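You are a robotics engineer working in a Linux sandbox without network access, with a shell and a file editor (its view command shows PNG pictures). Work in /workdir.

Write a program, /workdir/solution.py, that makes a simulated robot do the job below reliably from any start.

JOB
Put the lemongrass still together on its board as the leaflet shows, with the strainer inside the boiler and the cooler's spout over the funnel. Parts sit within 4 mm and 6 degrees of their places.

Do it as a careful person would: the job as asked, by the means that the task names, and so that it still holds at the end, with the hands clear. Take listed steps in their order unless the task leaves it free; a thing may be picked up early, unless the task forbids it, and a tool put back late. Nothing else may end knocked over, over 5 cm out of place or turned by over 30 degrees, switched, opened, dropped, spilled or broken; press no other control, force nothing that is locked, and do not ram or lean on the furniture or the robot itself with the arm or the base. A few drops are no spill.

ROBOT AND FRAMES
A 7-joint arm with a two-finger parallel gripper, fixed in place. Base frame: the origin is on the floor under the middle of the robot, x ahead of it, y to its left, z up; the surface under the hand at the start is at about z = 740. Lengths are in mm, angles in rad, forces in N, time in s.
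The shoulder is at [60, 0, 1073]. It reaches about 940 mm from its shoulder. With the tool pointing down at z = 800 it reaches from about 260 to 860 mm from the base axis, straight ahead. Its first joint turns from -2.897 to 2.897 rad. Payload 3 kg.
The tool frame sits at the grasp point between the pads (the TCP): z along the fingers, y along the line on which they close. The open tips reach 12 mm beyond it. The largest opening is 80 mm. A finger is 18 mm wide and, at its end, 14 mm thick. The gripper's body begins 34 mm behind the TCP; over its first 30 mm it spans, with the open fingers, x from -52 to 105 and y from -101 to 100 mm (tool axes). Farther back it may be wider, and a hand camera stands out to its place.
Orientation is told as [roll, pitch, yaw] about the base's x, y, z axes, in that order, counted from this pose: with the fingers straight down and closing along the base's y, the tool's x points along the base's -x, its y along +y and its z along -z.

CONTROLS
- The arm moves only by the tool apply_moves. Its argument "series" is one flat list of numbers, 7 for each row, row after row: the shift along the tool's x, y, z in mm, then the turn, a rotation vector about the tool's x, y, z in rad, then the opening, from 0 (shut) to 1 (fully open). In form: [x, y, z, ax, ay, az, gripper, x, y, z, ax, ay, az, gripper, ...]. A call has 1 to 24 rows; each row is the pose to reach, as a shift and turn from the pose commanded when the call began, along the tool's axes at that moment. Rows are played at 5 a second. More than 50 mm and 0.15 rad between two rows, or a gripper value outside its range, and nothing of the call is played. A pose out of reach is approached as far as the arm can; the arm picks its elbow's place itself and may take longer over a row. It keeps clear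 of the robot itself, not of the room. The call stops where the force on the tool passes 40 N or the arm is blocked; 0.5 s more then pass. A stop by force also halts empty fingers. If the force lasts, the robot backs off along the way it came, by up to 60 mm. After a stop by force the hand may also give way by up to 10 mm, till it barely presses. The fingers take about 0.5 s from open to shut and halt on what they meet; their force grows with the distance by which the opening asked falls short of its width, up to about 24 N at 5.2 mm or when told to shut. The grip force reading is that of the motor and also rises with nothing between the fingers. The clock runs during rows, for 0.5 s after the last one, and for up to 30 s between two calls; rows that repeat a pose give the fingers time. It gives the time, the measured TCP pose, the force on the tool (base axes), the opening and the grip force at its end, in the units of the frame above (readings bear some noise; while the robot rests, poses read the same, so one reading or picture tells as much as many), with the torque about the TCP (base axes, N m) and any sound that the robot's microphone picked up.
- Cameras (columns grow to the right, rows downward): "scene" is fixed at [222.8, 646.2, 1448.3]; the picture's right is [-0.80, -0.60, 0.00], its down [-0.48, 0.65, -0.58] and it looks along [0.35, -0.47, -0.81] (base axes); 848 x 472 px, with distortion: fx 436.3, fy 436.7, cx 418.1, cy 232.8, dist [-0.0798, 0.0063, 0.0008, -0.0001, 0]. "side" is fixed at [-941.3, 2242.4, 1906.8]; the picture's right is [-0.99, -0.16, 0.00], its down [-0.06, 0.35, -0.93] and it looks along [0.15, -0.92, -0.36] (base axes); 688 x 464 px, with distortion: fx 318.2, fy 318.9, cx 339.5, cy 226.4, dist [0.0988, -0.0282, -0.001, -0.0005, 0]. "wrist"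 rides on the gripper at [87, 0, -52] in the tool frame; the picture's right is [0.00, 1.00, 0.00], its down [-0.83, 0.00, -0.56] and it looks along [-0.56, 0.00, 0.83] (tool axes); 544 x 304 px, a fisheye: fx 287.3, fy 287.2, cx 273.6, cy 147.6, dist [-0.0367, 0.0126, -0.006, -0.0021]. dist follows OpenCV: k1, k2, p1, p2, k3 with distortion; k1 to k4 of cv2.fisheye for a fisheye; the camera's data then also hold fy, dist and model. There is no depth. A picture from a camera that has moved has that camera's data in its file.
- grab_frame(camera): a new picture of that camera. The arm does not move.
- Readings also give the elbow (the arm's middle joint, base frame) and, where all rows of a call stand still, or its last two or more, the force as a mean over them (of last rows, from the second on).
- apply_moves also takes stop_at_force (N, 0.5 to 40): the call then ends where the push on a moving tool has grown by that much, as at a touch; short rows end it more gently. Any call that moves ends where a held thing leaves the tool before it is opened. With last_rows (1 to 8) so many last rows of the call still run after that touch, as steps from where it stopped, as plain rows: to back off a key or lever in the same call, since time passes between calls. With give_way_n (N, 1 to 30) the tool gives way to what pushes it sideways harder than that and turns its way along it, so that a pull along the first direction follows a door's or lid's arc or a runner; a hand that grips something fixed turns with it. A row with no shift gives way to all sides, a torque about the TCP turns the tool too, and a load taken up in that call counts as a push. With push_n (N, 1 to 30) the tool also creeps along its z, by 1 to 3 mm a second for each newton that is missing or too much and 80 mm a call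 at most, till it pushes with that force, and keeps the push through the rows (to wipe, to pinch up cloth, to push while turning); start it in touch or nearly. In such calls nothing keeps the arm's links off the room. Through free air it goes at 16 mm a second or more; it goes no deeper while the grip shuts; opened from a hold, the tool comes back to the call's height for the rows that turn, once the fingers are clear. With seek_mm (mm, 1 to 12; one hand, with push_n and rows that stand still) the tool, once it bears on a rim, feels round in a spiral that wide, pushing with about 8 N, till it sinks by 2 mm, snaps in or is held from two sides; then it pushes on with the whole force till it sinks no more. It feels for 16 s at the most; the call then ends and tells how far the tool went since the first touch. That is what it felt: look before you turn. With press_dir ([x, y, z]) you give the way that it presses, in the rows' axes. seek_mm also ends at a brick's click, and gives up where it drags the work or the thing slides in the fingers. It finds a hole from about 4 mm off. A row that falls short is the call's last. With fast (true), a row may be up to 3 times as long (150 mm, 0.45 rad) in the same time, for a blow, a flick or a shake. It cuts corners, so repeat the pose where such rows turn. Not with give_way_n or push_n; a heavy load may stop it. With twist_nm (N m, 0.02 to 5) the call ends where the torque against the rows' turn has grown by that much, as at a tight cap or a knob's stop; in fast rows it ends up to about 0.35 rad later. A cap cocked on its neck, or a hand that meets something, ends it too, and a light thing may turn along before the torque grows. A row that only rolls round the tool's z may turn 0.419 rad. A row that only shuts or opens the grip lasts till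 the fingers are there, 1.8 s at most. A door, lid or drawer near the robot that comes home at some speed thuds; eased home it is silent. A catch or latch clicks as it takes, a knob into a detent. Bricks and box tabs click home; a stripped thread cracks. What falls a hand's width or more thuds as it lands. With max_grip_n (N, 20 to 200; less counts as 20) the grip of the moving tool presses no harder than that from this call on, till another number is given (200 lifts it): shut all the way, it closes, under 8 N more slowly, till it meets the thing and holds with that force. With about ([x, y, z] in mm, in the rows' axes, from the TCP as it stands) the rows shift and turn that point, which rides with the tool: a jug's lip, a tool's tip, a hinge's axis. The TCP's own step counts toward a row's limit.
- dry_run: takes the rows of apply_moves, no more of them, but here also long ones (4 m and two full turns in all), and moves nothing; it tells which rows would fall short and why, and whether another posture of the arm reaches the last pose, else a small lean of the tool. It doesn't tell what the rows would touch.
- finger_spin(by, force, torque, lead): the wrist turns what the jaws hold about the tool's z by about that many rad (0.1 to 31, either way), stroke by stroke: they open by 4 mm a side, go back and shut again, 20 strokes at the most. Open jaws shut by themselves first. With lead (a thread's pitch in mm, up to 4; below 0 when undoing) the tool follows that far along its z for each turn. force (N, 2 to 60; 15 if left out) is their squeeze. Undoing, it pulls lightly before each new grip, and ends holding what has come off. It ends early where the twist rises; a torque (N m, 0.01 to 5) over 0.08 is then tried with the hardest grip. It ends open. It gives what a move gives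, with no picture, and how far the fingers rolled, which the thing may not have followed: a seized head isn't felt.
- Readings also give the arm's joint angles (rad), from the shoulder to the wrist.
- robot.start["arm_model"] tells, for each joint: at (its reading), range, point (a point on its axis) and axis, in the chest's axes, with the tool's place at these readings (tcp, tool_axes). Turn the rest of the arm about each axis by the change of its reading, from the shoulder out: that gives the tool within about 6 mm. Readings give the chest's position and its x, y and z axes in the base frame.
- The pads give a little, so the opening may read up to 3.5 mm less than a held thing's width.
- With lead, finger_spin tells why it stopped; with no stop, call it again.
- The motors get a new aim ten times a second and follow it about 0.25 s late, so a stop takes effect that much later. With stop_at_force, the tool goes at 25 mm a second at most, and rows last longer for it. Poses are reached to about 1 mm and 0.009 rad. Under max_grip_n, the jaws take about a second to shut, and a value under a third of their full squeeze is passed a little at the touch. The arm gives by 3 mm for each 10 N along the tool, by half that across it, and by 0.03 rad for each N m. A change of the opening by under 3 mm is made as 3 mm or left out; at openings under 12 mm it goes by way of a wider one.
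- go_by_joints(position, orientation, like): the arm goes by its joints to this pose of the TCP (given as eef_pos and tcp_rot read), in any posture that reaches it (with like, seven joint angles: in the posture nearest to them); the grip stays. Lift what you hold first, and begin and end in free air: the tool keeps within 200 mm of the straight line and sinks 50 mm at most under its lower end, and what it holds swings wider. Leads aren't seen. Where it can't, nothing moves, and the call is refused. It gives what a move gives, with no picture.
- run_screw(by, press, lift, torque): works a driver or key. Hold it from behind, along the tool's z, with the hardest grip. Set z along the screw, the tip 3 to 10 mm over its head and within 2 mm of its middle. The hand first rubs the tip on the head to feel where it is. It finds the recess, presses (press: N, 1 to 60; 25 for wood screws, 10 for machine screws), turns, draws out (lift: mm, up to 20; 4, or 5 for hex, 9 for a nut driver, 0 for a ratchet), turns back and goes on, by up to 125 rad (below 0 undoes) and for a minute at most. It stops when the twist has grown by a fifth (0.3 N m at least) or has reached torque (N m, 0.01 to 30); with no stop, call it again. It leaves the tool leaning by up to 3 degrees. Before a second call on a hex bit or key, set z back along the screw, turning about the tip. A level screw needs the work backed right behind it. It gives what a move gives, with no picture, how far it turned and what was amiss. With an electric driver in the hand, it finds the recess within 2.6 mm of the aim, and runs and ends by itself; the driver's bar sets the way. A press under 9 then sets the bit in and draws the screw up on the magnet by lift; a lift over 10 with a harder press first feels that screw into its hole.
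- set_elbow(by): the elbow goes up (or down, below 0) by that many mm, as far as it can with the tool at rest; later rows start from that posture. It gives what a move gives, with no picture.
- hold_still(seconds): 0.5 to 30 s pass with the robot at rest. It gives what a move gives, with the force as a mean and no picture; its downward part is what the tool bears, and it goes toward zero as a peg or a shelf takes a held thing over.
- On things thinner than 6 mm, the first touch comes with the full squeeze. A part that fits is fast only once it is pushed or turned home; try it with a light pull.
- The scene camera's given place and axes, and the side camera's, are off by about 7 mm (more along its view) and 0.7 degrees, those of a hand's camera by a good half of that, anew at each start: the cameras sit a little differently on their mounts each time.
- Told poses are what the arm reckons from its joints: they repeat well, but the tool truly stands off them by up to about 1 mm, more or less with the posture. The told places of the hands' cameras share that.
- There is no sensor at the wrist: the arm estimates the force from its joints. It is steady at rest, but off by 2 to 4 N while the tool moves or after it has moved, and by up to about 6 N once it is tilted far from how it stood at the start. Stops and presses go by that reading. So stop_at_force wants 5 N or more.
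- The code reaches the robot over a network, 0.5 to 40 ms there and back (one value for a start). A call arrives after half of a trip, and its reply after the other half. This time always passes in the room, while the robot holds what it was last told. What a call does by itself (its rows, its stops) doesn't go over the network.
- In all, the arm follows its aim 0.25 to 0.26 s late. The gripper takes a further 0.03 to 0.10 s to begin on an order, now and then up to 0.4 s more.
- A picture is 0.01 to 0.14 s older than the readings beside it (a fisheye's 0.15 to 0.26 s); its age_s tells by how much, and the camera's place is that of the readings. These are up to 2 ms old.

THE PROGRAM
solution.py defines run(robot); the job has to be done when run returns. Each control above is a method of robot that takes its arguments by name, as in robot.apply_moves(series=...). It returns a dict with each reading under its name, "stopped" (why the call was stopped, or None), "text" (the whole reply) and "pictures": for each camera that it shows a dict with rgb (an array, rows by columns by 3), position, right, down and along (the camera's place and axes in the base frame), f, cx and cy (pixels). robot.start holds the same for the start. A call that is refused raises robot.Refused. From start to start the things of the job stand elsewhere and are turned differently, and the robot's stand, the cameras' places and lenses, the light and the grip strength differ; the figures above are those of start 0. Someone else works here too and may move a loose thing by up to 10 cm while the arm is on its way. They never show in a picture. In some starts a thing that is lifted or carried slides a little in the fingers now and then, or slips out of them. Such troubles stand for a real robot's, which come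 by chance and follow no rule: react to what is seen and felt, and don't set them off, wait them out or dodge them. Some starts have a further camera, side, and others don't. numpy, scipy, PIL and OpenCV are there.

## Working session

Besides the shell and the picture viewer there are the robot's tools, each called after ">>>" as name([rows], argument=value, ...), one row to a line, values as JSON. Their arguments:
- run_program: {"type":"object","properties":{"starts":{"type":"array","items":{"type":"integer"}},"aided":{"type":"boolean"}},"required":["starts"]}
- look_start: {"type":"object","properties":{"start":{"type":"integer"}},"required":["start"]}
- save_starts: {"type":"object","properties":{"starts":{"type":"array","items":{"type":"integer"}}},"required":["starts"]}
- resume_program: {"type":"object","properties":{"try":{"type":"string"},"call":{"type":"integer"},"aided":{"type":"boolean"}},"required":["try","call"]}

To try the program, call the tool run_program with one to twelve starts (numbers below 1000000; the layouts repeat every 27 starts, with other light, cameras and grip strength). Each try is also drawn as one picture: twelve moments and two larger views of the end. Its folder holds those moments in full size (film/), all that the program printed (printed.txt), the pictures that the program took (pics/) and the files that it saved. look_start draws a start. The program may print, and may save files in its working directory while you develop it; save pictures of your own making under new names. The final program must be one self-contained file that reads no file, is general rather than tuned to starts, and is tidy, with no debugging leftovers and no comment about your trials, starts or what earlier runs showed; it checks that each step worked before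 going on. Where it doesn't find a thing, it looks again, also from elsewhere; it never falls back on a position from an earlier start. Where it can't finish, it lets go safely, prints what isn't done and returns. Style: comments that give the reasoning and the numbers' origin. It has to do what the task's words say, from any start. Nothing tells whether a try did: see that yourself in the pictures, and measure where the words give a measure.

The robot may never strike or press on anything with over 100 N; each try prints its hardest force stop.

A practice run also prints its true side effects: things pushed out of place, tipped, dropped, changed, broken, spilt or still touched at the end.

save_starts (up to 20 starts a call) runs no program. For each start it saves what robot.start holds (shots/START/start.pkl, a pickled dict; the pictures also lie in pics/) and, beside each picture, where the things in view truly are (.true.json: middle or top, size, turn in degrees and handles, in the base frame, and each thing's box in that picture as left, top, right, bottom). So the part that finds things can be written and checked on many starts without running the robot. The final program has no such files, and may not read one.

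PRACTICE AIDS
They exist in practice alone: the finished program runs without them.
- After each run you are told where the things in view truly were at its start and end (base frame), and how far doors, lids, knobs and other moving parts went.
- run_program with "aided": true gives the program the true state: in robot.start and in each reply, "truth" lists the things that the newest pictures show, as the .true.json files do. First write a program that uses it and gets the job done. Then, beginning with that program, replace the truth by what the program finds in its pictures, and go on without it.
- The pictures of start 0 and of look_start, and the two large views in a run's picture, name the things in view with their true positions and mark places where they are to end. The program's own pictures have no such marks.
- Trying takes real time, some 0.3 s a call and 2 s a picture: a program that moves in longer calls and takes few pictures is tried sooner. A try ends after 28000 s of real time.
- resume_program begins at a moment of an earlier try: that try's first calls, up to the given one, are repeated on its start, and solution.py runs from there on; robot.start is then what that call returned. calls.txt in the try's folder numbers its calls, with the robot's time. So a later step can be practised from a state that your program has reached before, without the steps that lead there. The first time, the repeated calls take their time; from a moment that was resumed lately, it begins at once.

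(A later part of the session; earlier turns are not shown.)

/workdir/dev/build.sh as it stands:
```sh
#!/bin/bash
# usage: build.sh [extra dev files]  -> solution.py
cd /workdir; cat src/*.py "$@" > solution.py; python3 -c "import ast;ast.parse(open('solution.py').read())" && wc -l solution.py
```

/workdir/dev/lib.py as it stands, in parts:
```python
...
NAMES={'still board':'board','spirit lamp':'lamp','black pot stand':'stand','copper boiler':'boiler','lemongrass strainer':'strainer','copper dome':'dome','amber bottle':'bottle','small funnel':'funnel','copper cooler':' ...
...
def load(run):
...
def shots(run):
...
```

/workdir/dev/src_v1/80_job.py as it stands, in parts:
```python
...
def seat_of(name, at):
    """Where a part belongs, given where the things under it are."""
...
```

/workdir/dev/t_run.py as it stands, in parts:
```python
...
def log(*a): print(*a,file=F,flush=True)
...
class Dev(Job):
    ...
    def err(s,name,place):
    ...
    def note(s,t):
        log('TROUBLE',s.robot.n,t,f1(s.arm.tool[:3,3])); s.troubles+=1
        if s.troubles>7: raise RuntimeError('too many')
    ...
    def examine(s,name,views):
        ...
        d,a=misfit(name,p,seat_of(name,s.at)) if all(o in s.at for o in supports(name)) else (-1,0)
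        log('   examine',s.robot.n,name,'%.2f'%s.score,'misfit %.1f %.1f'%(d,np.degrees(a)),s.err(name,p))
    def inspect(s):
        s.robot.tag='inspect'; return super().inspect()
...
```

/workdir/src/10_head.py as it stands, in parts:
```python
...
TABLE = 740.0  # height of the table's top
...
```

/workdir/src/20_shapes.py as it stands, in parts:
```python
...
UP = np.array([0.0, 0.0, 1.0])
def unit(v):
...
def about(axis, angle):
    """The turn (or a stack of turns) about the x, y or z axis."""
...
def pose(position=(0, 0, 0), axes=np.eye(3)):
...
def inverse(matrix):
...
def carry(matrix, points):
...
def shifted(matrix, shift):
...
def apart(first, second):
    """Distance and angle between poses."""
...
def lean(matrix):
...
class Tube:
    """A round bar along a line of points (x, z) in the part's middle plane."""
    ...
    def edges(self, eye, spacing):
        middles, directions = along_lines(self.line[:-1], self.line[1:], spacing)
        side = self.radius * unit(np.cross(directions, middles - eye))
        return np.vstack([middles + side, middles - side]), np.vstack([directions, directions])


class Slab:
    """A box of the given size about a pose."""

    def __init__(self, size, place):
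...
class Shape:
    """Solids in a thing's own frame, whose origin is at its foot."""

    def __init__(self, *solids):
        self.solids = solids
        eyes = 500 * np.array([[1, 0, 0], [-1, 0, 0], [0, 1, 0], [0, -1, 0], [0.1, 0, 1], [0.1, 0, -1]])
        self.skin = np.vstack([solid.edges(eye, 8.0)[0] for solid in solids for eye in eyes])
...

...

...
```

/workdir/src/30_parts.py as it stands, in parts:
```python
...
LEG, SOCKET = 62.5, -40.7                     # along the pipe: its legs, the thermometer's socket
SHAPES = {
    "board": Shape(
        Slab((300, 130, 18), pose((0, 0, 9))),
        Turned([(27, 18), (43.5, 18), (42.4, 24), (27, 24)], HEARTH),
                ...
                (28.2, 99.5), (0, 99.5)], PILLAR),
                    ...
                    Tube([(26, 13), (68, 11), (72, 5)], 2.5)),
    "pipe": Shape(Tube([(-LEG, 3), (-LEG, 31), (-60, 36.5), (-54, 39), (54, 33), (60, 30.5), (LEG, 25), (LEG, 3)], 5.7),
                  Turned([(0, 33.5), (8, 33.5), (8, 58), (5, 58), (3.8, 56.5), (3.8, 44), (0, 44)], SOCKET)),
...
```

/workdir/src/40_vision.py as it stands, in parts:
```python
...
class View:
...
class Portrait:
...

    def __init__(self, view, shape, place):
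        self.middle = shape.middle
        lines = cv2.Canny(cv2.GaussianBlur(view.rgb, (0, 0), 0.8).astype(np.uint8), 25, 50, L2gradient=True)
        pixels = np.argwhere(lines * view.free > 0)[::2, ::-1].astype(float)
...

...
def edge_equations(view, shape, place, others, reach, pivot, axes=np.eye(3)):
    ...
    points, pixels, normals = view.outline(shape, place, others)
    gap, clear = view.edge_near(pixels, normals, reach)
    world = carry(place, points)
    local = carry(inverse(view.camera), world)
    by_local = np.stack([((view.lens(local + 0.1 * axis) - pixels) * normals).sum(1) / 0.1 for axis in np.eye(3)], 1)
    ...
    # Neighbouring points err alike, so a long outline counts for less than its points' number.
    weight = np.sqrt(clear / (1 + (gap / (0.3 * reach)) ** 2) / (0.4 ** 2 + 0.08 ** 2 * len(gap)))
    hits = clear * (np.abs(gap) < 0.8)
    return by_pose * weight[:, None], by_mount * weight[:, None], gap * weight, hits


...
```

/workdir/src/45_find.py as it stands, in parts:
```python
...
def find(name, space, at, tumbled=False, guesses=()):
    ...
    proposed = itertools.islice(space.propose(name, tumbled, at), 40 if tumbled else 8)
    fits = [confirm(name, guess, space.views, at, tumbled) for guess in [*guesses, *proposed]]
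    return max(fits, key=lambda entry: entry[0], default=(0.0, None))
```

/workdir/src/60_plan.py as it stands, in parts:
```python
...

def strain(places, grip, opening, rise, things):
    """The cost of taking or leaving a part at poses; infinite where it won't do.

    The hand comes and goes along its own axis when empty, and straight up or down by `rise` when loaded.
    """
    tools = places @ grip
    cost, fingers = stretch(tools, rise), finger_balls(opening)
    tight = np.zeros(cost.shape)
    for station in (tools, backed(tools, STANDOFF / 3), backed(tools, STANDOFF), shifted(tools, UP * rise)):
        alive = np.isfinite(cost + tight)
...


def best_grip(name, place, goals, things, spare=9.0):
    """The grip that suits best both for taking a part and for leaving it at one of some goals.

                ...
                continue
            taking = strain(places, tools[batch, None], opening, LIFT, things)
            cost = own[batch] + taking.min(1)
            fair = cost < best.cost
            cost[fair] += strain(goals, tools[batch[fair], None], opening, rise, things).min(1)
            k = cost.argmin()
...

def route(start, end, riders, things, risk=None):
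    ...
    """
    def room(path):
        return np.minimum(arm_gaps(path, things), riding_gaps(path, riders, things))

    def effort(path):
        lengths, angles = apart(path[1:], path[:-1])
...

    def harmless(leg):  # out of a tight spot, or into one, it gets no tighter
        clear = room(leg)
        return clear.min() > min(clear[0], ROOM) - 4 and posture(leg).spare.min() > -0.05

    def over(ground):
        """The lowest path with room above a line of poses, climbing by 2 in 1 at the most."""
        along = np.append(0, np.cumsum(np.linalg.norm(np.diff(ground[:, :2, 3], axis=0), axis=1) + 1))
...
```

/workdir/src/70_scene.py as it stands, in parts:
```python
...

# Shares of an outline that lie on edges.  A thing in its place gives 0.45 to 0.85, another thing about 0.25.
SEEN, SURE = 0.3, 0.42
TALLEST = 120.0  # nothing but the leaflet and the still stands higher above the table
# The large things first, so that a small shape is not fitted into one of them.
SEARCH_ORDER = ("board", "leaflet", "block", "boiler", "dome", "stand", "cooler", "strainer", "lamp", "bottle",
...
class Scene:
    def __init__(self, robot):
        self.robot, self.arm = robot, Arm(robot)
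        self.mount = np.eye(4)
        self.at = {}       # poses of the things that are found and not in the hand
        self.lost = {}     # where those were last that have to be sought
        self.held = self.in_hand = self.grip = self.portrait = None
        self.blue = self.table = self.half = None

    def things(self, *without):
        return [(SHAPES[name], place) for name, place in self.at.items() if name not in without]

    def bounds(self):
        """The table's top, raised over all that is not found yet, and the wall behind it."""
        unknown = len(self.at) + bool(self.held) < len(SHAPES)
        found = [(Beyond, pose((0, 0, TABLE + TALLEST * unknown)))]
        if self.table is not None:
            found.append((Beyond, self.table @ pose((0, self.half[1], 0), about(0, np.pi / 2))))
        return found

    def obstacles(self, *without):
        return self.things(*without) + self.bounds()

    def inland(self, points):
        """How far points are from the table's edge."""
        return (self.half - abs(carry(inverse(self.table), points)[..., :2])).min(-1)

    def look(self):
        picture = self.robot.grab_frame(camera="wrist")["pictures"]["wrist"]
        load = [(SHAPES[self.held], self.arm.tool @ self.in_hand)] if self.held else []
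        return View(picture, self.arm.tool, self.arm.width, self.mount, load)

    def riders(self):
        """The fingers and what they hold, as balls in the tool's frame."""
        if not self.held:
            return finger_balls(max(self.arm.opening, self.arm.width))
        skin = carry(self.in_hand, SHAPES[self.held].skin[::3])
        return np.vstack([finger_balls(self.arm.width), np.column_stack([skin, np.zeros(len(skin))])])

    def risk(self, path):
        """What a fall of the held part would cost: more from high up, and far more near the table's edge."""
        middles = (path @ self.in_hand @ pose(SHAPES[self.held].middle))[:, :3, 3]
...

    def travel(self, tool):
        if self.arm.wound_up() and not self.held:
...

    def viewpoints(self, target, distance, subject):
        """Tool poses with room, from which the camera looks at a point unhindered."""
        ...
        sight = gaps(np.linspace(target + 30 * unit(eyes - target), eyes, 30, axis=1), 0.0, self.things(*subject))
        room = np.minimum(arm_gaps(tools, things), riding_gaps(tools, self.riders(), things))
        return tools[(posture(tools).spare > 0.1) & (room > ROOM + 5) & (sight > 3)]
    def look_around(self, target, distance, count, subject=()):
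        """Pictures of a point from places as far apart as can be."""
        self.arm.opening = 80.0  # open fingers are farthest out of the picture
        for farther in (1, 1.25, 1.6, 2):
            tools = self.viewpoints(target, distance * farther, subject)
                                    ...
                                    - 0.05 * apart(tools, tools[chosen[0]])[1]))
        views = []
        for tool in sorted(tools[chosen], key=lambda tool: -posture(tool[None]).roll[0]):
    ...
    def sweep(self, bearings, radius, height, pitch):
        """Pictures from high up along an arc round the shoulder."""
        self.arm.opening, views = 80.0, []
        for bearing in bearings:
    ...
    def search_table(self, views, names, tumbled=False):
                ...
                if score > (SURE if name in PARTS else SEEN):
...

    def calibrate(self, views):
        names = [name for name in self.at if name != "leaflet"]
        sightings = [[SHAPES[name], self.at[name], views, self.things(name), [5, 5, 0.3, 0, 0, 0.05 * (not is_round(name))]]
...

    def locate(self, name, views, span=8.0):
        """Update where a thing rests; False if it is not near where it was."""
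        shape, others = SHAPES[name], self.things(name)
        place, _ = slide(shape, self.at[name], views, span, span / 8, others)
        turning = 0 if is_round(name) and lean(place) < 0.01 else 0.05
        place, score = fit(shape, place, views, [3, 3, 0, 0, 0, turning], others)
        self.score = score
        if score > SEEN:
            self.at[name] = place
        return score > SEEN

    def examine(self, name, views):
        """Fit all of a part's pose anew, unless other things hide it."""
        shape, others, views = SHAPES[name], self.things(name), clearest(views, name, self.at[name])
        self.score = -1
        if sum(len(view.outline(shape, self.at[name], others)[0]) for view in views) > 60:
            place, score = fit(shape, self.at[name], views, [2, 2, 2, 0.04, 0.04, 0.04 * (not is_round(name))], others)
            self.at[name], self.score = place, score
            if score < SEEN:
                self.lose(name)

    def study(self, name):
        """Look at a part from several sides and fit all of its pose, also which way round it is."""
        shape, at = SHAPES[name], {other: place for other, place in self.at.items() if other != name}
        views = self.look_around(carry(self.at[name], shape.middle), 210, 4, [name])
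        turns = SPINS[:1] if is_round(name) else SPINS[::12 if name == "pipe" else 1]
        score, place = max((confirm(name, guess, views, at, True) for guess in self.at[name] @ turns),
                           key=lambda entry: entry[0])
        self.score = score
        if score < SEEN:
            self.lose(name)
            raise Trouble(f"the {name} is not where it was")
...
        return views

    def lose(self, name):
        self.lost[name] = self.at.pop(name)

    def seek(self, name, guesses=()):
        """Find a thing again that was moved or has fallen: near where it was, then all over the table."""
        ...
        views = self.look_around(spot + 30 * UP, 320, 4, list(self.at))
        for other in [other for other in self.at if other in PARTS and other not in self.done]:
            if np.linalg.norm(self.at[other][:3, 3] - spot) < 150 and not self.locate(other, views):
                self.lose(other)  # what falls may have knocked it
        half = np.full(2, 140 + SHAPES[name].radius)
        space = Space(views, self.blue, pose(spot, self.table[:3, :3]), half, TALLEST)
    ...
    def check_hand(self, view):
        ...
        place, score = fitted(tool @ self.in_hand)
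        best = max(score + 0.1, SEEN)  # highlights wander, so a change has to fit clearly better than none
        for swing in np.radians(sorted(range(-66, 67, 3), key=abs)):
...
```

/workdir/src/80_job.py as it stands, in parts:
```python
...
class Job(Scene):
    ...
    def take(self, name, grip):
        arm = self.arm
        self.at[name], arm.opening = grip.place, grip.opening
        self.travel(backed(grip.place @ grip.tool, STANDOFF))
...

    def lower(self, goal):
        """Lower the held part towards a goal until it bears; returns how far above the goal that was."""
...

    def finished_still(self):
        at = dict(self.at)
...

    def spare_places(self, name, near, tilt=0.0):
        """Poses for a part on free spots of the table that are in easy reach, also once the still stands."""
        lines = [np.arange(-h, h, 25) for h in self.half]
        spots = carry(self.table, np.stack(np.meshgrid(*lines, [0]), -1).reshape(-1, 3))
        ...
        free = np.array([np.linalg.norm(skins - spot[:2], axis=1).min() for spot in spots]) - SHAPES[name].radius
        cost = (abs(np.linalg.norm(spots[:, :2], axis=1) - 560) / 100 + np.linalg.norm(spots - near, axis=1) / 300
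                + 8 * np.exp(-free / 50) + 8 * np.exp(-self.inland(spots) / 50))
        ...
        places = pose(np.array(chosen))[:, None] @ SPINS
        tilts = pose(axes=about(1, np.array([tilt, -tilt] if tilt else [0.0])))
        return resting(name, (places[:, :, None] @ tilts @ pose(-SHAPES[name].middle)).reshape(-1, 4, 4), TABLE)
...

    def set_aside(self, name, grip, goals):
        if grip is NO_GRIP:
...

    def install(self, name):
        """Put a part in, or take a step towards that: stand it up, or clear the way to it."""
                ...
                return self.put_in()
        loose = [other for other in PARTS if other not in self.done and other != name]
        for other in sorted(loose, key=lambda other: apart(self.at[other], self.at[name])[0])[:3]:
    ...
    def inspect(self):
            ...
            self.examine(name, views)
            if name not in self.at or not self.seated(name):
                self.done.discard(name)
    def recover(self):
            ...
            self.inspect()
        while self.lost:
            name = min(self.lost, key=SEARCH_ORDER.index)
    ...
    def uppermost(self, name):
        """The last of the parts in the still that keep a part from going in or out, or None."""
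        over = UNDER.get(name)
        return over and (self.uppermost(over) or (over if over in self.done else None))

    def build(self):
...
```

```bash
cd /workdir/dev && cat > t_moves.py <<'E'
from lib import *
for f in sorted(sum((glob.glob(f'/workdir/runs/{a}*/shots.pkl') for a in sys.argv[1:]),[])):
    S=pickle.load(open(f,'rb')); last={}; out=[]; touched=set()
    for s in S:
        if s['held']: touched.add(s['held'])
        for t in s['truth'] or []:
            n=NAMES.get(t['name'])
            if not n or n in touched: continue
            c=np.array(t['centre'],float)
            if n in last and np.linalg.norm(c-last[n][0])>12: out.append(f"{n} {np.linalg.norm(c-last[n][0]):.0f} {last[n][1]}->{s['n']} {s['tag']}")
            last[n]=c,f"{s['n']} {s['tag']}"
    if out: print(f.split('/')[3],'; '.join(out))
E
python3 t_moves.py 01
```

```text
011_start3 lamp 66 37 lamp->42 lamp
012_start7 block 1263 51 lamp->54 stand; block 1263 61 stand->65 stand
013_start21 bottle 56 154 bottle->156 bottle; bottle 23 156 bottle->166 seek bottle
014_start5 board 63 40 survey->43 pipe; board 23 51 pipe->57 pipe
014_start6 bottle 43 159 bottle->167 inspect
```

```bash
cd /workdir && python3 - <<'E'
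def sub(p,a,b):
    s=open(p).read(); assert s.count(a)==1,(p,a,s.count(a)); open(p,'w').write(s.replace(a,b))
p='src/20_shapes.py'
sub(p,'''        side = self.radius * unit(np.cross(directions, middles - eye))
        return np.vstack([middles + side, middles - side]), np.vstack([directions, directions])
''','''        side = self.radius * unit(np.cross(directions, middles - eye))
        angle = np.linspace(0, 2 * np.pi, max(8, int(2 * np.pi * self.radius / spacing)), endpoint=False)
        rim = np.column_stack([np.cos(angle), np.sin(angle), 0 * angle])
        ends = [end + self.radius * rim for end in self.line[[0, -1]] if end[2] == 0]  # those that it stands on
        return (np.vstack([middles + side, middles - side, *ends]),
                np.vstack([directions, directions] + [np.cross(UP, rim)] * len(ends)))
''')
sub(p,'''    """Solids in a thing's own frame, whose origin is at its foot."""

''','''    """Solids in a thing's own frame, whose origin is at its foot."""

    error = 0.5  # mm by which an outline may be off

''')
sub('src/30_parts.py','Tube([(-LEG, 3), (-LEG, 31), (-60, 36.5), (-54, 39), (54, 33), (60, 30.5), (LEG, 25), (LEG, 3)], 5.7)','Tube([(-LEG, 0), (-LEG, 31), (-60, 36.5), (-54, 39), (54, 33), (60, 30.5), (LEG, 25), (LEG, 0)], 5.7)')
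p='src/40_vision.py'
sub(p,'''    def __init__(self, view, shape, place):
        self.middle = shape.middle
''','''    error = 0.0

    def __init__(self, view, shape, place):
        self.middle = shape.middle
''')
sub(p,'''    gap, clear = view.edge_near(pixels, normals, reach)
    world = carry(place, points)
''','''    # An edge counts as met within 0.8 px, or within the shape's own error where that shows larger.
    coarse = max(1, shape.error * view.focal[0] / np.linalg.norm(carry(place, shape.middle) - view.camera[:3, 3]) / 0.8)
    gap, clear = view.edge_near(pixels, normals, max(reach, 1.5 * coarse))
    world = carry(place, points)
''')
sub(p,'''    weight = np.sqrt(clear / (1 + (gap / (0.3 * reach)) ** 2) / (0.4 ** 2 + 0.08 ** 2 * len(gap)))
    hits = clear * (np.abs(gap) < 0.8)
''','''    weight = np.sqrt(clear / (1 + (gap / (0.3 * reach * coarse)) ** 2) / (0.4 ** 2 + 0.08 ** 2 * len(gap))) / coarse
    hits = clear * (np.abs(gap) < 0.8 * coarse)
''')
E
cd dev; cat > t_notice.py <<'E'
from lib import *
A=[];B=[]
rng=np.random.default_rng(0)
for r in sys.argv[1:]:
    V=shots(r)
    for k,v in enumerate(V[:-1]):
        at=v.s['at']
        if v.s['held'] or v.tag not in PARTS or V[k-1].tag==v.tag: continue
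        for n in at:
            if n in v.s['done'] or n in('leaflet','block'): continue
            oth=[(SHAPES[o],at[o]) for o in at if o!=n]
            for moved in (0,1):
                a=rng.uniform(0,6.3); p=shifted(at[n],moved*rng.uniform(30,80)*np.array([np.cos(a),np.sin(a),0]))
                c=len(v.outline(SHAPES[n],p,oth)[0])
                if c<25: continue
                s=fit(SHAPES[n],p,[v],[1,1,0,0,0,0],oth,reaches=(2,1.5))[1]
                (B if moved else A).append((s,c,n,r,v.n))
for lo,hi in (25,40),(40,60),(60,100),(100,1e4):
    print(lo,len([1 for a in A if lo<=a[1]<hi]),np.round(np.percentile([a[0] for a in A if lo<=a[1]<hi],[0,2,10,50]),2),np.round(np.percentile([a[0] for a in B if lo<=a[1]<hi],[50,80,95,100]),2))
print([(round(a[0],2),)+a[1:] for a in sorted(A)[:8]])
E
python3 t_notice.py 013_start0 013_start21 014_start1 014_start4 014_start5 014_start6 014_start8
```

```text
25 20 [0.19 0.23 0.41 0.58] [0.03 0.1  0.17 0.2 ]
40 16 [0.32 0.34 0.38 0.61] [0.06 0.1  0.25 0.26]
60 33 [0.24 0.27 0.33 0.59] [0.04 0.14 0.24 0.26]
100 132 [0.14 0.28 0.43 0.6 ] [0.05 0.1  0.16 0.25]
[(np.float32(0.14), 206, 'pipe', '013_start0', 248), (np.float32(0.19), 32, 'boiler', '014_start1', 67), (np.float32(0.24), 266, 'board', '014_start1', 295), (np.float32(0.24), 62, 'thermometer', '013_start0', 268), (np.float32(0.26), 194, 'dome', '014_start8', 98), (np.float32(0.28), 37, 'board', '014_start4', 289), (np.float32(0.29), 92, 'board', '014_start8', 141), (np.float32(0.3), 82, 'funnel', '014_start1', 157)]
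```

```bash
cd /workdir && python3 - <<'E'
def sub(p,a,b,n=1):
    s=open(p).read(); assert s.count(a)==n,(p,a,s.count(a)); open(p,'w').write(s.replace(a,b))
def between(p,a,b,new):
    s=open(p).read(); i=s.index(a); j=s.index(b,i) if b else len(s); open(p,'w').write(s[:i]+new+s[j:])
p='src/60_plan.py'
sub(p,'''def strain(places, grip, opening, rise, things):''','''def strain(places, grip, opening, rise, things, failed):''')
sub(p,'''    The hand comes and goes along its own axis when empty, and straight up or down by `rise` when loaded.
''','''    The hand comes and goes along its own axis when empty, and straight up or down by `rise` when loaded.
    Poses like those in `failed` cost more, so that a second try differs from the first.
''')
sub(p,'''    tight = np.zeros(cost.shape)
''','''    for distance, angle in (apart(tools, tool) for tool in failed):
        cost += 3 * np.exp(-(distance / 100) ** 2 - (angle / 0.4) ** 2)
    tight = np.zeros(cost.shape)
''')
sub(p,'def best_grip(name, place, goals, things, spare=9.0):','def best_grip(name, place, goals, things, failed=(), spare=9.0):')
sub(p,'opening, LIFT, things)','opening, LIFT, things, failed)')
sub(p,'opening, rise, things).min(1)','opening, rise, things, failed).min(1)')
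between(p,'    def room(path):','    def effort','''    def room(path, among=things):
        return np.minimum(arm_gaps(path, among), riding_gaps(path, riders, among))

''')
between(p,'    def harmless(leg):','    def over(','''    def harmless(leg):  # out of a tight spot, or into one, it gets no tighter
        rooms = [room(leg, [thing for thing in things if (thing[0] is Beyond) == flat]) for flat in (True, False)]
        spare = posture(leg).spare
        return all(clear.min() > min(clear[0], ROOM) - 4 for clear in rooms) and spare.min() > min(spare[0], 0) - 0.05

''')
p='src/45_find.py'
sub(p,'''    fits = [confirm(name, guess, space.views, at, tumbled) for guess in [*guesses, *proposed]]
    return max(fits''','''    fits = [confirm(name, guess, space.views, at, tumbled) for guess in [*guesses, *proposed]]
    fits[:len(guesses)] = [(1.2 * score, place) for score, place in fits[:len(guesses)]]  # likelier from the outset
    return max(fits''')
p='src/70_scene.py'
sub(p,'''# Shares of an outline that lie on edges.  A thing in its place gives 0.45 to 0.85, another thing about 0.25.
SEEN, SURE = 0.3, 0.42''','''# Shares of an outline that lie on edges.  A thing in its place gives 0.45 to 0.85, another thing
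# about 0.25, and the bare table under 0.1.
GONE, SEEN, SURE = 0.14, 0.3, 0.42
BETTER = 0.1  # by this much a new pose has to fit better than the known one to be believed''')
sub(p,'''        self.held = self.in_hand = self.grip = self.portrait = None
''','''        self.done = set()  # the parts that are in their places
        self.faint = set()  # things that seemed gone and were not: they show poorly where they are
        self.held = self.in_hand = self.portrait = None
''')
between(p,'    def travel(self, tool):','    def viewpoints','''    def travel(self, tool, opening=80.0):
        """Go somewhere with the empty hand; wide open, the fingers are farthest out of the picture."""
        if self.arm.wound_up() or opening > self.arm.width + 30:
            self.stand_back()
        if self.arm.wound_up():
            self.arm.unwind()
        self.arm.opening = opening
        self.follow(self.way_to(tool))

''')
sub(p,'''        self.arm.opening = 80.0  # open fingers are farthest out of the picture
''','')
sub(p,'riding_gaps(tools, self.riders(), things))','riding_gaps(tools, finger_balls(80), things))')
sub(p,'self.arm.opening, views = 80.0, []','views = []')
between(p,'    def locate(self','    def study','''    def locate(self, name, views, span=8.0):
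        """Update where a thing rests; False if it is not near where it was."""
        shape, others, place = SHAPES[name], self.things(name), self.at[name]
        freedom = [1, 1, 0, 0, 0, 0 if is_round(name) and lean(place) < 0.01 else 0.02]
        moved, better = fit(shape, slide(shape, place, views, span, span / 8, others)[0], views, freedom, others)
        place, score = fit(shape, place, views, freedom, others)
        if better > max(score + BETTER, SEEN):
            place, score = moved, better
        self.score = score
        if score > SEEN:
            self.at[name] = place
        return score > (GONE if name in self.faint else SEEN)

    def score_in_place(self, name, views):
        """How well a thing fits where it is known to be; None if too little of it is in view."""
        shape, others, views = SHAPES[name], self.things(name), clearest(views, name, self.at[name])
        if sum(len(view.outline(shape, self.at[name], others)[0]) for view in views) > 25 + 10 * len(views):
            return fit(shape, self.at[name], views, [1, 1, 0, 0, 0, 0], others, reaches=(2, 1.5))[1]
        return None

    def notice(self, views):
        """Count the loose things as lost that the views should show and don't."""
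        for name in set(self.at) - self.done - self.faint - {"leaflet", "block"}:
            score = self.score_in_place(name, views)
            if score is not None and score < GONE:
                self.lose(name)

    def examine(self, name, views):
        """See whether a part of the still has shifted or tipped, unless others hide it."""
        score = self.score = self.score_in_place(name, views)
        if score is not None:
            better, moved = confirm(name, self.at[name], views, self.others(name), True)
            if better > max(score + BETTER, SEEN):
                self.at[name] = moved
            elif score < GONE and name not in self.faint:
                self.lose(name)

''')
sub(p,'''    def things(self, *without):
        return [(SHAPES[name], place) for name, place in self.at.items() if name not in without]
''','''    def others(self, *without):
        return {name: place for name, place in self.at.items() if name not in without}

    def things(self, *without):
        return [(SHAPES[name], place) for name, place in self.others(*without).items()]
''')
sub(p,'''        shape, at = SHAPES[name], {other: place for other, place in self.at.items() if other != name}
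        views = self.look_around(carry(self.at[name], shape.middle), 210, 4, [name])''','''        views = self.look_around(carry(self.at[name], SHAPES[name].middle), 210, 4, [name])''')
sub(p,'confirm(name, guess, views, at, True) for guess','confirm(name, guess, views, self.others(name), True) for guess')
sub(p,'''        self.at[name] = settled(name, place, self.at)
        return views
''','''        self.at[name] = settled(name, place, self.at)
''')
sub(p,'''        self.lost[name] = self.at.pop(name)
''','''        self.lost[name] = self.at.pop(name)
        self.done.discard(name)
''')
between(p,'        for other in [other for other in self.at if other in PARTS and other not in self.done]:','        half = np.full','''        self.notice(views)  # what falls may have knocked something over
''')
sub(p,'''                self.at[name] = settled(name, place, self.at)
                return self.lost.pop(name)
''','''                self.at[name] = settled(name, place, self.at)
                unmoved = np.all(np.less(misfit(name, place, self.lost.pop(name)), (4, 0.15)))
                return (self.faint.add if unmoved else self.faint.discard)(name)
''')
sub(p,'best = max(score + 0.1, SEEN)  # highlights wander, so a change has to fit clearly better than none','best = max(score + BETTER, SEEN)')
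p='src/80_job.py'
between(p,'    def __init__(self, robot):','    def lower(','''    def __init__(self, robot):
        super().__init__(robot)
        self.moves = collections.Counter()  # how often each part was taken
        self.failed = []                    # tool poses at which something went wrong
        self.grip = self.origin = None      # how the held part was taken, and its pose then
        self.trail = []                     # the tool's poses on its way since

    def approach(self, name, grip):
        """Bring the open fingers round a part, looking twice on the way; False if it isn't there."""
        for back, span in (STANDOFF * 3 / 4, 8), (STANDOFF / 4, 4):
            view = self.look()
            if not self.locate(name, [view], span):
                return False
            self.notice([view])
            if self.lost:
                return False
            self.follow([straight(self.arm.tool, backed(self.at[name] @ grip.tool, back))])
        tool = self.at[name] @ grip.tool
        return self.arm.creep_to(tool, 4, 10) or apart(self.arm.tool, tool)[0] < 2.5

    def take(self, name, grip):
        arm, standoff = self.arm, backed(grip.place @ grip.tool, STANDOFF)
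        self.at[name] = grip.place
        self.travel(standoff, grip.opening)
        if self.approach(name, grip):
            arm.set_fingers(0)
        if arm.opening or not grip.width - 5 < arm.width < grip.width + 2:
            if not self.lost:
                self.failed.append(grip.place @ grip.tool)
                self.lose(name)
            arm.set_fingers(grip.opening)
            arm.slide_to(standoff, stride=10)
            raise Trouble(f"the {min(self.lost)} is not where it was")
        # The fingers have drawn the part to their middle.
        band = min((frame for frame, width, _ in PARTS[name].holds if width == grip.width),
                   key=lambda frame: apart(self.at[name] @ frame, arm.tool)[0])
        aside = carry(inverse(arm.tool) @ self.at[name], band[:3, 3])[1]
        self.origin = shifted(self.at.pop(name), -aside * arm.tool[:3, 1])
        self.portrait = Portrait(self.look(), SHAPES[name], self.origin)
        self.held, self.grip, self.in_hand = name, grip, inverse(arm.tool) @ self.origin
        self.done.discard(name)
        self.faint.discard(name)
        self.moves[name] += 1
        self.trail = [shifted(arm.tool, UP * LIFT)]
        self.follow([straight(arm.tool, self.trail[0])])
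        self.check_hand(self.look())

    def bring(self, goals, rise):
        """Carry the held part to above the goal that suits its grip best; returns that goal and a picture."""
        for _ in range(3):
            grip = inverse(self.in_hand)
            cost = strain(goals, grip, self.grip.opening, rise, self.obstacles(), self.failed)
            if not np.isfinite(cost.min()):
                raise Trouble(f"the {self.held} cannot be put down as it is held")
            goal = goals[np.argmin(cost + 0.4 * apart(goals @ grip, self.arm.tool)[1])]
            legs = self.way_to(shifted(goal, UP * rise) @ grip)
            self.trail += [tool for leg in legs for tool in leg]
            # An empty board may have been pushed aside meanwhile, so the first part goes ready for a touch.
            self.follow(legs, **({} if self.done else {"stop_at_force": 12}))
            view = self.look()
            self.check_hand(view)
            if misfit(self.held, self.arm.tool @ self.in_hand, goal)[1] < 0.08:
                return goal, view
        raise Trouble(f"the {self.held} keeps swinging in the fingers")

''')
between(p,'    def finished_still(self):','    def finished_still(self):','''    def put_back(self):
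        """Return the held part to where it came from, by the way that has just proved clear."""
        self.failed += [self.arm.tool, self.origin @ inverse(self.in_hand)]
        distances, angles = apart(np.array(self.trail), self.arm.tool)
        self.trail = self.trail[:np.argmin(distances + 100 * angles) + 1]
        self.follow([np.array([self.arm.tool, *self.trail[::-1]])])
        self.check_hand(self.look())
        self.lower(self.origin)
        self.release(self.origin)

''')
between(p,'    def spare_places','        lines = [np','''    def spare_places(self, name, attitudes):
        """Poses for a part on free spots of the table that are in easy reach, also once the still stands."""
''')
sub(p,'np.linalg.norm(spots - near, axis=1) / 300','np.linalg.norm(spots - self.at[name][:3, 3], axis=1) / 300')
between(p,'        tilts = pose(axes=about(1, np.array([tilt','    def set_aside','''        places = places[:, :, None] @ pose(axes=attitudes) @ pose(-SHAPES[name].middle)
        return resting(name, places.reshape(-1, 4, 4), TABLE)

    def plan_aside(self, name, attitudes=np.eye(3)[None], spare=9.0):
        goals = self.spare_places(name, attitudes)
        return best_grip(name, self.at[name], goals, self.obstacles(name), self.failed, spare), goals

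''')
between(p,'    def install(self, name):','        loose = [other','''    def detours(self, name):
        """Attitudes in which a part may be put down on the way, and what remains to be done from there."""
        tilt = lean(self.at[name])
        yield np.eye(3)[None], 3 if tilt > 0.1 else 1 + 2 * self.moves[name]
        if tilt > 0.1:  # it may be easier to stand it up on a free spot
            yield about(1, np.array([tilt, -tilt])) if is_round(name) else self.at[name][None, :3, :3], 7 + self.moves[name]
        if tilt > 2:  # the hand cannot turn it over in one go
            yield about(1, np.radians([90, -90])), 7

    def install(self, name):
        """Put a part in, or take a step towards that: stand it up, or clear the way to it."""
        if not is_round(name) or lean(self.at[name]) > 0.01:
            self.study(name)
        goals = spun(name, seat_of(name, self.at))
        for spare in (9.0, 4.0):
            grip = best_grip(name, self.at[name], goals, self.obstacles(name), self.failed, spare)
            cost, places = grip.cost, None
            for attitudes, rest in self.detours(name) if cost > HARD else ():
                aside, spots = self.plan_aside(name, attitudes, spare)
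                if aside.cost + rest < cost:
                    grip, cost, places = aside, aside.cost + rest, spots
            if grip is not NO_GRIP:
                self.take(name, grip)
                return self.put_in() if places is None else self.put_down(places)
''')
sub(p,'''            if name not in self.at or not self.seated(name):''','''            if name in self.at and not self.seated(name):''')
between(p,'        arm = self.arm\n        if self.held and arm.width < 1:','        while self.lost:','''        if self.held and self.arm.width < 1:
            self.lost[self.held], self.held = self.arm.tool @ self.in_hand, None
        elif self.held:
            self.put_back()
        self.notice(self.overview(0))
        if "board" in self.at:
            self.inspect()
''')
p='dev/t_run.py'
sub(p,"'%.2f'%s.score,'misfit","'%.2f'%(s.score or -1),'misfit")
sub(p,'''    def inspect(s):''','''    def lose(s,name):
        log('   lose',s.robot.n,name,s.err(name,s.at[name])); return super().lose(name)
    def put_back(s):
        log('   back'); return super().put_back()
    def inspect(s):''')
sub(p,"log('TROUBLE',s.robot.n,t,","log('TROUBLE',s.robot.n,str(t)[:75],")
E
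sed -n '/def seated/,/def uppermost/p' src/80_job.py; dev/build.sh dev/t_run.py
```

```text
    def seated(self, name):
        """Whether a part is in its place; a fit to a few pictures is good to about 1.5 mm and 2 degrees."""
        if not all(other in self.at and (other in self.done or other == "board") for other in supports(name)):
            return False
        distance, angle = misfit(name, self.at[name], seat_of(name, self.at))
        return distance < 3.8 and angle < np.radians(5.5)

    def inspect(self):
        """Look at the still from all round; what is not in its place no longer counts as done."""
        top = max(self.at[name][2, 3] for name in self.done | {"board"})
        views = self.look_around(np.append(self.at["board"][:2, 3], (top + TABLE) / 2 + 20), 290, 5, list(self.at))
        before = self.at["board"]
        if not self.locate("board", views, 12):
            return self.lose("board")
        for name in self.done:
            self.at[name] = self.at["board"] @ inverse(before) @ self.at[name]
        for name in [name for name in PARTS if name in self.done]:
            self.examine(name, views)
            if name in self.at and not self.seated(name):
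                self.done.discard(name)

    def recover(self):
        """After trouble: free the hand, find what has gone, and see whether the still has suffered."""
        if self.held and self.arm.width < 1:
            self.lost[self.held], self.held = self.arm.tool @ self.in_hand, None
        elif self.held:
            self.put_back()
        self.notice(self.overview(0))
        if "board" in self.at:
            self.inspect()
        while self.lost:
            name = min(self.lost, key=SEARCH_ORDER.index)
            last, fits = self.lost[name], name in PARTS and all(other in self.at for other in supports(name))
            self.seek(name, [last, seat_of(name, self.at)] if fits else [last])
            if name == "board":
                for part in self.done:
                    self.at[part] = self.at["board"] @ inverse(last) @ self.at[part]
                self.inspect()
        for name in PARTS:  # it may have fallen into its place
            if name not in self.done and self.seated(name):
                self.done.add(name)

    def uppermost(self, name):
1678 solution.py
```

```bash
cd /workdir && python3 - <<'E'
def sub(p,a,b,n=1):
    s=open(p).read(); assert s.count(a)==n,(p,a,s.count(a)); open(p,'w').write(s.replace(a,b))
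p='src/70_scene.py'
sub(p,'if self.arm.wound_up() or opening > self.arm.width + 30:','if self.arm.wound_up() or riding_gaps(self.arm.tool[None], finger_balls(opening), self.obstacles())[0] < 10:')
p='src/80_job.py'
sub(p,'raise Trouble(f"the {min(self.lost)} is not where it was")','raise Trouble(f"the {name} could not be taken: things are not where they were")')
sub(p,'''        """The last of the parts in the still that keep a part from going in or out, or None."""
        over = UNDER.get(name)
        return over and (self.uppermost(over) or (over if over in self.done else None))
''','''        """The last of the parts that keep a part from going in or out, or None."""
        top = None
        while name in UNDER:
            name = UNDER[name]
            if apart(self.at[name], seat_of(name, self.at))[0] < 25:
                top = name
        return top
''')
E
dev/build.sh dev/t_run.py; cat > dev/sum.sh <<'E'
#!/bin/bash
# usage: sum.sh RUN
for d in /workdir/runs/$1_start*; do echo "== $(basename $d) $(grep -h '^end' $d/log.txt) $(grep -h '^final' $d/log.txt | tr ' ' '\n' | grep '^[0-9]' | sort -n | tail -1)"; grep "TROUBLE\|Error\|   seek\|   lose" $d/log.txt | sed 's/the arm stopped short (stopped in row//; s/ the command.*//' | cut -c1-${2:-120} | head -${3:-8}; done
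E
chmod +x dev/sum.sh
```

```text
1682 solution.py
```

>>> run_program(starts=[1,2,5,6,10,12], aided=true)

```text
start 1: the program ran to its end; ended at 852 s after 420 calls; force stops 0; side effects: none; picture: runs/015_start1/film.png
truly, at the start (base frame, mm): still board middle [621.0, 244.0, 799.0], turned -121.0 degrees; spirit lamp middle [372.0, 233.0, 758.0], turned -63.0 degrees; black pot stand middle [302.0, 337.0, 764.0], turned 102.0 degrees; copper boiler middle [452.0, 416.0, 780.0], turned 21.0 degrees; lemongrass strainer middle [218.0, 566.0, 771.0], turned -130.0 degrees; copper dome middle [499.0, 642.0, 781.0], turned -93.0 degrees; amber bottle middle [723.0, 36.0, 769.0], turned 168.0 degrees; small funnel middle [901.0, 231.0, 758.0], turned -153.0 degrees; copper cooler middle [832.0, -111.0, 791.0], turned -55.0 degrees; copper pipe middle [889.0, 97.0, 773.0], turned -48.0 degrees; thermometer middle [771.0, 184.0, 756.0], turned 74.0 degrees
truly, at the end (base frame, mm): still board middle [621.0, 244.0, 799.0], turned -121.0 degrees; spirit lamp middle [665.0, 317.0, 776.0], turned -42.0 degrees; black pot stand middle [666.0, 316.0, 782.0], turned 102.0 degrees; copper boiler middle [666.0, 316.0, 839.0], turned 20.0 degrees; copper dome middle [667.0, 316.0, 902.0], turned -94.0 degrees; amber bottle middle [564.0, 147.0, 787.0], turned 167.0 degrees; small funnel middle [564.0, 147.0, 819.0], turned -139.0 degrees; copper cooler middle [717.0, 47.0, 788.0], turned -145.0 degrees; copper pipe middle [889.0, 97.0, 773.0], turned -48.0 degrees; thermometer middle [771.0, 184.0, 756.0], turned 74.0 degrees; drilled block middle [859.0, 72.0, 748.0], turned -48.0 degrees
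crash
7 8

start 2: the program ran to its end; ended at 695 s after 350 calls; force stops 0; side effects: none; picture: runs/015_start2/film.png
truly, at the start (base frame, mm): still board middle [640.0, 287.0, 799.0], turned -44.0 degrees; spirit lamp middle [416.0, 249.0, 758.0], turned 9.0 degrees; black pot stand middle [300.0, 525.0, 764.0], turned 22.0 degrees; copper boiler middle [509.0, 533.0, 780.0], turned -42.0 degrees; lemongrass strainer middle [689.0, 419.0, 771.0], turned -124.0 degrees; copper dome middle [369.0, 406.0, 781.0], turned -139.0 degrees; amber bottle middle [493.0, 201.0, 769.0], turned -21.0 degrees; small funnel middle [607.0, 47.0, 758.0], turned 36.0 degrees; copper cooler middle [733.0, -38.0, 791.0], turned -20.0 degrees; copper pipe middle [912.0, 235.0, 769.0], turned -33.0 degrees; thermometer middle [874.0, -72.0, 756.0], turned 146.0 degrees
truly, at the end (base frame, mm): still board middle [640.0, 287.0, 799.0], turned -44.0 degrees; black pot stand middle [580.0, 345.0, 782.0], turned 40.0 degrees; copper boiler middle [579.0, 345.0, 839.0], turned -40.0 degrees; copper dome middle [580.0, 346.0, 902.0], turned -138.0 degrees; amber bottle middle [720.0, 208.0, 787.0], turned -18.0 degrees; small funnel middle [720.0, 207.0, 819.0], turned -98.0 degrees; copper cooler middle [685.0, 242.0, 891.0], turned -45.0 degrees; copper pipe middle [625.0, 302.0, 958.0], turned -45.0 degrees; thermometer middle [596.0, 330.0, 991.0], turned 148.0 degrees
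10 1

start 5: the program ran to its end; ended at 716 s after 362 calls; force stops 0; side effects: none; picture: runs/015_start5/film.png
truly, at the start (base frame, mm): still board middle [616.0, 214.0, 799.0], turned -44.0 degrees; spirit lamp middle [528.0, 473.0, 758.0], turned -61.0 degrees; black pot stand middle [367.0, 354.0, 764.0], turned -148.0 degrees; copper boiler middle [453.0, 170.0, 780.0], turned -133.0 degrees; lemongrass strainer middle [287.0, 501.0, 771.0], turned -136.0 degrees; copper dome middle [450.0, 617.0, 781.0], turned -6.0 degrees; amber bottle middle [797.0, 228.0, 769.0], turned -144.0 degrees; small funnel middle [701.0, 295.0, 758.0], turned 127.0 degrees; copper cooler middle [776.0, -140.0, 791.0], turned -3.0 degrees; copper pipe middle [901.0, 167.0, 769.0], turned 120.0 degrees; thermometer middle [668.0, -74.0, 756.0], turned -98.0 degrees
truly, at the end (base frame, mm): still board middle [616.0, 214.0, 799.0], turned -44.0 degrees; black pot stand middle [554.0, 274.0, 782.0], turned -149.0 degrees; copper boiler middle [554.0, 275.0, 839.0], turned -133.0 degrees; copper dome middle [555.0, 276.0, 902.0], turned -6.0 degrees; amber bottle middle [694.0, 135.0, 787.0], turned -100.0 degrees; small funnel middle [695.0, 136.0, 819.0], turned 83.0 degrees; copper cooler middle [660.0, 169.0, 891.0], turned -45.0 degrees; copper pipe middle [599.0, 230.0, 958.0], turned -46.0 degrees; thermometer middle [570.0, 260.0, 991.0], turned -99.0 degrees
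10 1

start 6: the program ran to its end; ended at 836 s after 433 calls; force stops 0; side effects: none; picture: runs/015_start6/film.png
truly, at the start (base frame, mm): still board middle [557.0, 304.0, 799.0], turned -132.0 degrees; spirit lamp middle [364.0, 348.0, 758.0], turned 38.0 degrees; black pot stand middle [115.0, 452.0, 764.0], turned 74.0 degrees; copper boiler middle [337.0, 499.0, 780.0], turned 26.0 degrees; lemongrass strainer middle [273.0, 679.0, 771.0], turned -44.0 degrees; copper dome middle [199.0, 590.0, 781.0], turned -164.0 degrees; amber bottle middle [567.0, 67.0, 769.0], turned 144.0 degrees; small funnel middle [740.0, 325.0, 758.0], turned -8.0 degrees; copper cooler middle [740.0, -109.0, 791.0], turned -38.0 degrees; copper pipe middle [649.0, -13.0, 769.0], turned -150.0 degrees; thermometer middle [878.0, 208.0, 756.0], turned 165.0 degrees
truly, at the end (base frame, mm): still board middle [557.0, 304.0, 799.0], turned -132.0 degrees; black pot stand middle [613.0, 366.0, 782.0], turned 78.0 degrees; copper boiler middle [613.0, 367.0, 839.0], turned 30.0 degrees; copper dome middle [613.0, 367.0, 902.0], turned -161.0 degrees; amber bottle middle [481.0, 221.0, 787.0], turned 87.0 degrees; small funnel middle [480.0, 222.0, 819.0], turned -35.0 degrees; copper cooler middle [513.0, 256.0, 891.0], turned -133.0 degrees; copper pipe middle [570.0, 320.0, 958.0], turned -132.0 degrees; thermometer middle [599.0, 351.0, 991.0], turned 168.0 degrees
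10 2

start 10: the program ran to its end; ended at 638 s after 334 calls; force stops 0; side effects: still dome is still touched; still pipe is still touched; picture: runs/015_start10/film.png
truly, at the start (base frame, mm): still board middle [491.0, 418.0, 799.0], turned -142.0 degrees; spirit lamp middle [336.0, 435.0, 758.0], turned -45.0 degrees; black pot stand middle [362.0, 554.0, 764.0], turned -38.0 degrees; copper boiler middle [453.0, 651.0, 780.0], turned 51.0 degrees; lemongrass strainer middle [245.0, 502.0, 771.0], turned -8.0 degrees; copper dome middle [301.0, 707.0, 781.0], turned 124.0 degrees; amber bottle middle [574.0, 271.0, 769.0], turned -18.0 degrees; small funnel middle [637.0, 334.0, 758.0], turned -93.0 degrees; copper cooler middle [663.0, 136.0, 791.0], turned -134.0 degrees; copper pipe middle [770.0, 383.0, 769.0], turned 136.0 degrees; thermometer middle [695.0, 497.0, 756.0], turned 52.0 degrees
truly, at the end (base frame, mm): still board middle [491.0, 418.0, 799.0], turned -142.0 degrees; spirit lamp middle [558.0, 471.0, 776.0], turned 23.0 degrees; black pot stand middle [557.0, 471.0, 782.0], turned -46.0 degrees; copper boiler middle [556.0, 471.0, 839.0], turned 41.0 degrees; lemongrass strainer middle [556.0, 471.0, 870.0], turned -20.0 degrees; copper dome middle [554.0, 472.0, 902.0], turned 111.0 degrees; amber bottle middle [403.0, 348.0, 787.0], turned -130.0 degrees; small funnel middle [402.0, 348.0, 819.0], turned -145.0 degrees; copper cooler middle [441.0, 379.0, 891.0], turned -141.0 degrees; copper pipe middle [777.0, 382.0, 808.0], turned 128.0 degrees; thermometer middle [753.0, 34.0, 757.0], turned 66.0 degrees; leaflet middle [882.0, 556.0, 873.0], turned -38.0 degrees; drilled block middle [838.0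, 202.0, 748.0], turned -45.0 degrees
crash
8 8

start 12: the program ran to its end; ended at 2223 s after 1190 calls; force stops 0; side effects: none; picture: runs/015_start12/film.png
truly, at the start (base frame, mm): still board middle [506.0, 315.0, 799.0], turned -43.0 degrees; spirit lamp middle [525.0, 546.0, 758.0], turned 43.0 degrees; black pot stand middle [210.0, 452.0, 764.0], turned 178.0 degrees; copper boiler middle [367.0, 496.0, 780.0], turned -49.0 degrees; lemongrass strainer middle [309.0, 329.0, 771.0], turned -163.0 degrees; copper dome middle [346.0, 717.0, 781.0], turned 108.0 degrees; amber bottle middle [436.0, 149.0, 769.0], turned -177.0 degrees; small funnel middle [601.0, 377.0, 758.0], turned -24.0 degrees; copper cooler middle [385.0, 243.0, 791.0], turned 135.0 degrees; copper pipe middle [652.0, 30.0, 769.0], turned -173.0 degrees; thermometer middle [656.0, 432.0, 756.0], turned 107.0 degrees; drilled block middle [732.0, 166.0, 748.0], turned -45.0 degrees
truly, at the end (base frame, mm): still board middle [506.0, 315.0, 799.0], turned -43.0 degrees; spirit lamp middle [445.0, 373.0, 776.0], turned 0.0 degrees; black pot stand middle [445.0, 374.0, 782.0], turned -179.0 degrees; copper boiler middle [445.0, 375.0, 839.0], turned -42.0 degrees; lemongrass strainer middle [446.0, 375.0, 870.0], turned -178.0 degrees; copper dome middle [445.0, 375.0, 902.0], turned 108.0 degrees; amber bottle middle [587.0, 238.0, 787.0], turned 170.0 degrees; small funnel middle [592.0, 60.0, 758.0], turned -92.0 degrees; copper cooler middle [346.0, 554.0, 791.0], turned -45.0 degrees; copper pipe middle [667.0, 424.0, 747.0], turned -34.0 degrees; thermometer middle [202.0, 625.0, 757.0], turned 107.0 degrees; drilled block middle [732.0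, 166.0, 748.0], turned -45.0 degrees; leaflet middle [722.0, 586.0, 873.0], turned -44.0 degrees
crash
5 8
```

```bash
/workdir/dev/sum.sh 015
```

```text
== 015_start1 end 7 t 851.9 cpu 102 
TROUBLE 73  5: the held thing left the tool; the  (417.6 252.6 782.7)
   lose 82 lamp err (-0.2 1.0 0.1) tilt 0/0
TROUBLE 82 the lamp did not stay where it was put (371.0 233.1 863.1)
   seek 117 lamp 0.96 err (-0.1 0.6 0.0) tilt 0/0
TROUBLE 129  5: the held thing left the tool; the  (414.6 247.0 783.6)
   lose 138 lamp err (-0.6 0.8 -0.0) tilt 0/0
TROUBLE 138 the lamp did not stay where it was put (370.9 228.9 863.5)
   seek 174 lamp 0.94 err (0.1 0.9 0.0) tilt 0/0
== 015_start10 end 8 t 638.2 cpu 81 
   lose 127 strainer err (-44.6 35.8 0.5) tilt 0/0
TROUBLE 129 the strainer could not be taken: things are not where they were (244.9 502.6 877.3)
   seek 167 strainer 0.77 err (-0.9 0.3 0.0) tilt 0/0
TROUBLE 315 the pipe cannot be put down as it is held (507.4 433.5 990.9)
TROUBLE 319  7: the arm was blocked (forearm on so (774.6 384.3 810.1)
TROUBLE 322  7: the arm was blocked (forearm on so (779.1 384.1 815.7)
TROUBLE 325  7: the arm was blocked (forearm on so (777.0 382.8 813.0)
TROUBLE 328  7: the arm was blocked (forearm on so (779.5 382.8 815.2)
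== 015_start12 end 5 t 2222.9 cpu 206 
   lose 64 funnel err (0.6 -0.4 0.1) tilt 0/0
TROUBLE 66 the lamp could not be taken: things are not where they were (525.8 546.0 843.3)
   seek 101 funnel 0.80 err (1.3 -0.4 0.0) tilt 0/0
   lose 143 stand err (1.1 -1.1 0.1) tilt 0/0
TROUBLE 143 the stand did not stay where it was put (456.4 418.4 875.4)
   seek 178 stand 0.48 err (1.1 -0.0 -0.9) tilt 0/0
   lose 350 pipe mid (490.2 331.7 957.6) true (667.0 424.0 747.0) tilt 0/90
TROUBLE 350 the pipe did not stay where it was put (489.6 331.2 1036.5)
== 015_start2 end 10 t 694.6 cpu 79 1.6
   lose 103 boiler err (-45.7 -60.9 0.0) tilt 0/0
TROUBLE 105 the boiler could not be taken: things are not where they were (509.9 532.9 896.2)
   seek 139 boiler 0.71 err (-0.5 -0.7 0.0) tilt 0/0
== 015_start5 end 10 t 715.7 cpu 79 2.8
   lose 70 pipe err (1.3 0.0 0.0) yaw -1.0 tilt 0/0
TROUBLE 72 the lamp could not be taken: things are not where they were (527.3 473.8 842.9)
   seek 115 pipe 0.76 err (-0.4 -0.5 0.0) yaw -0.9 tilt 0/0
== 015_start6 end 10 t 836.1 cpu 93 1.9
TROUBLE 309 the pipe does not go in (572.5 318.3 984.5)
   lose 319 pipe mid (649.0 -12.8 769.0) true (649.0 -11.0 747.0) tilt 0/90
TROUBLE 319 the pipe did not stay where it was put (649.2 -13.5 853.5)
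   seek 359 pipe 0.63 mid (648.4 -10.3 747.3) true (649.0 -11.0 747.0) tilt 89/90
```

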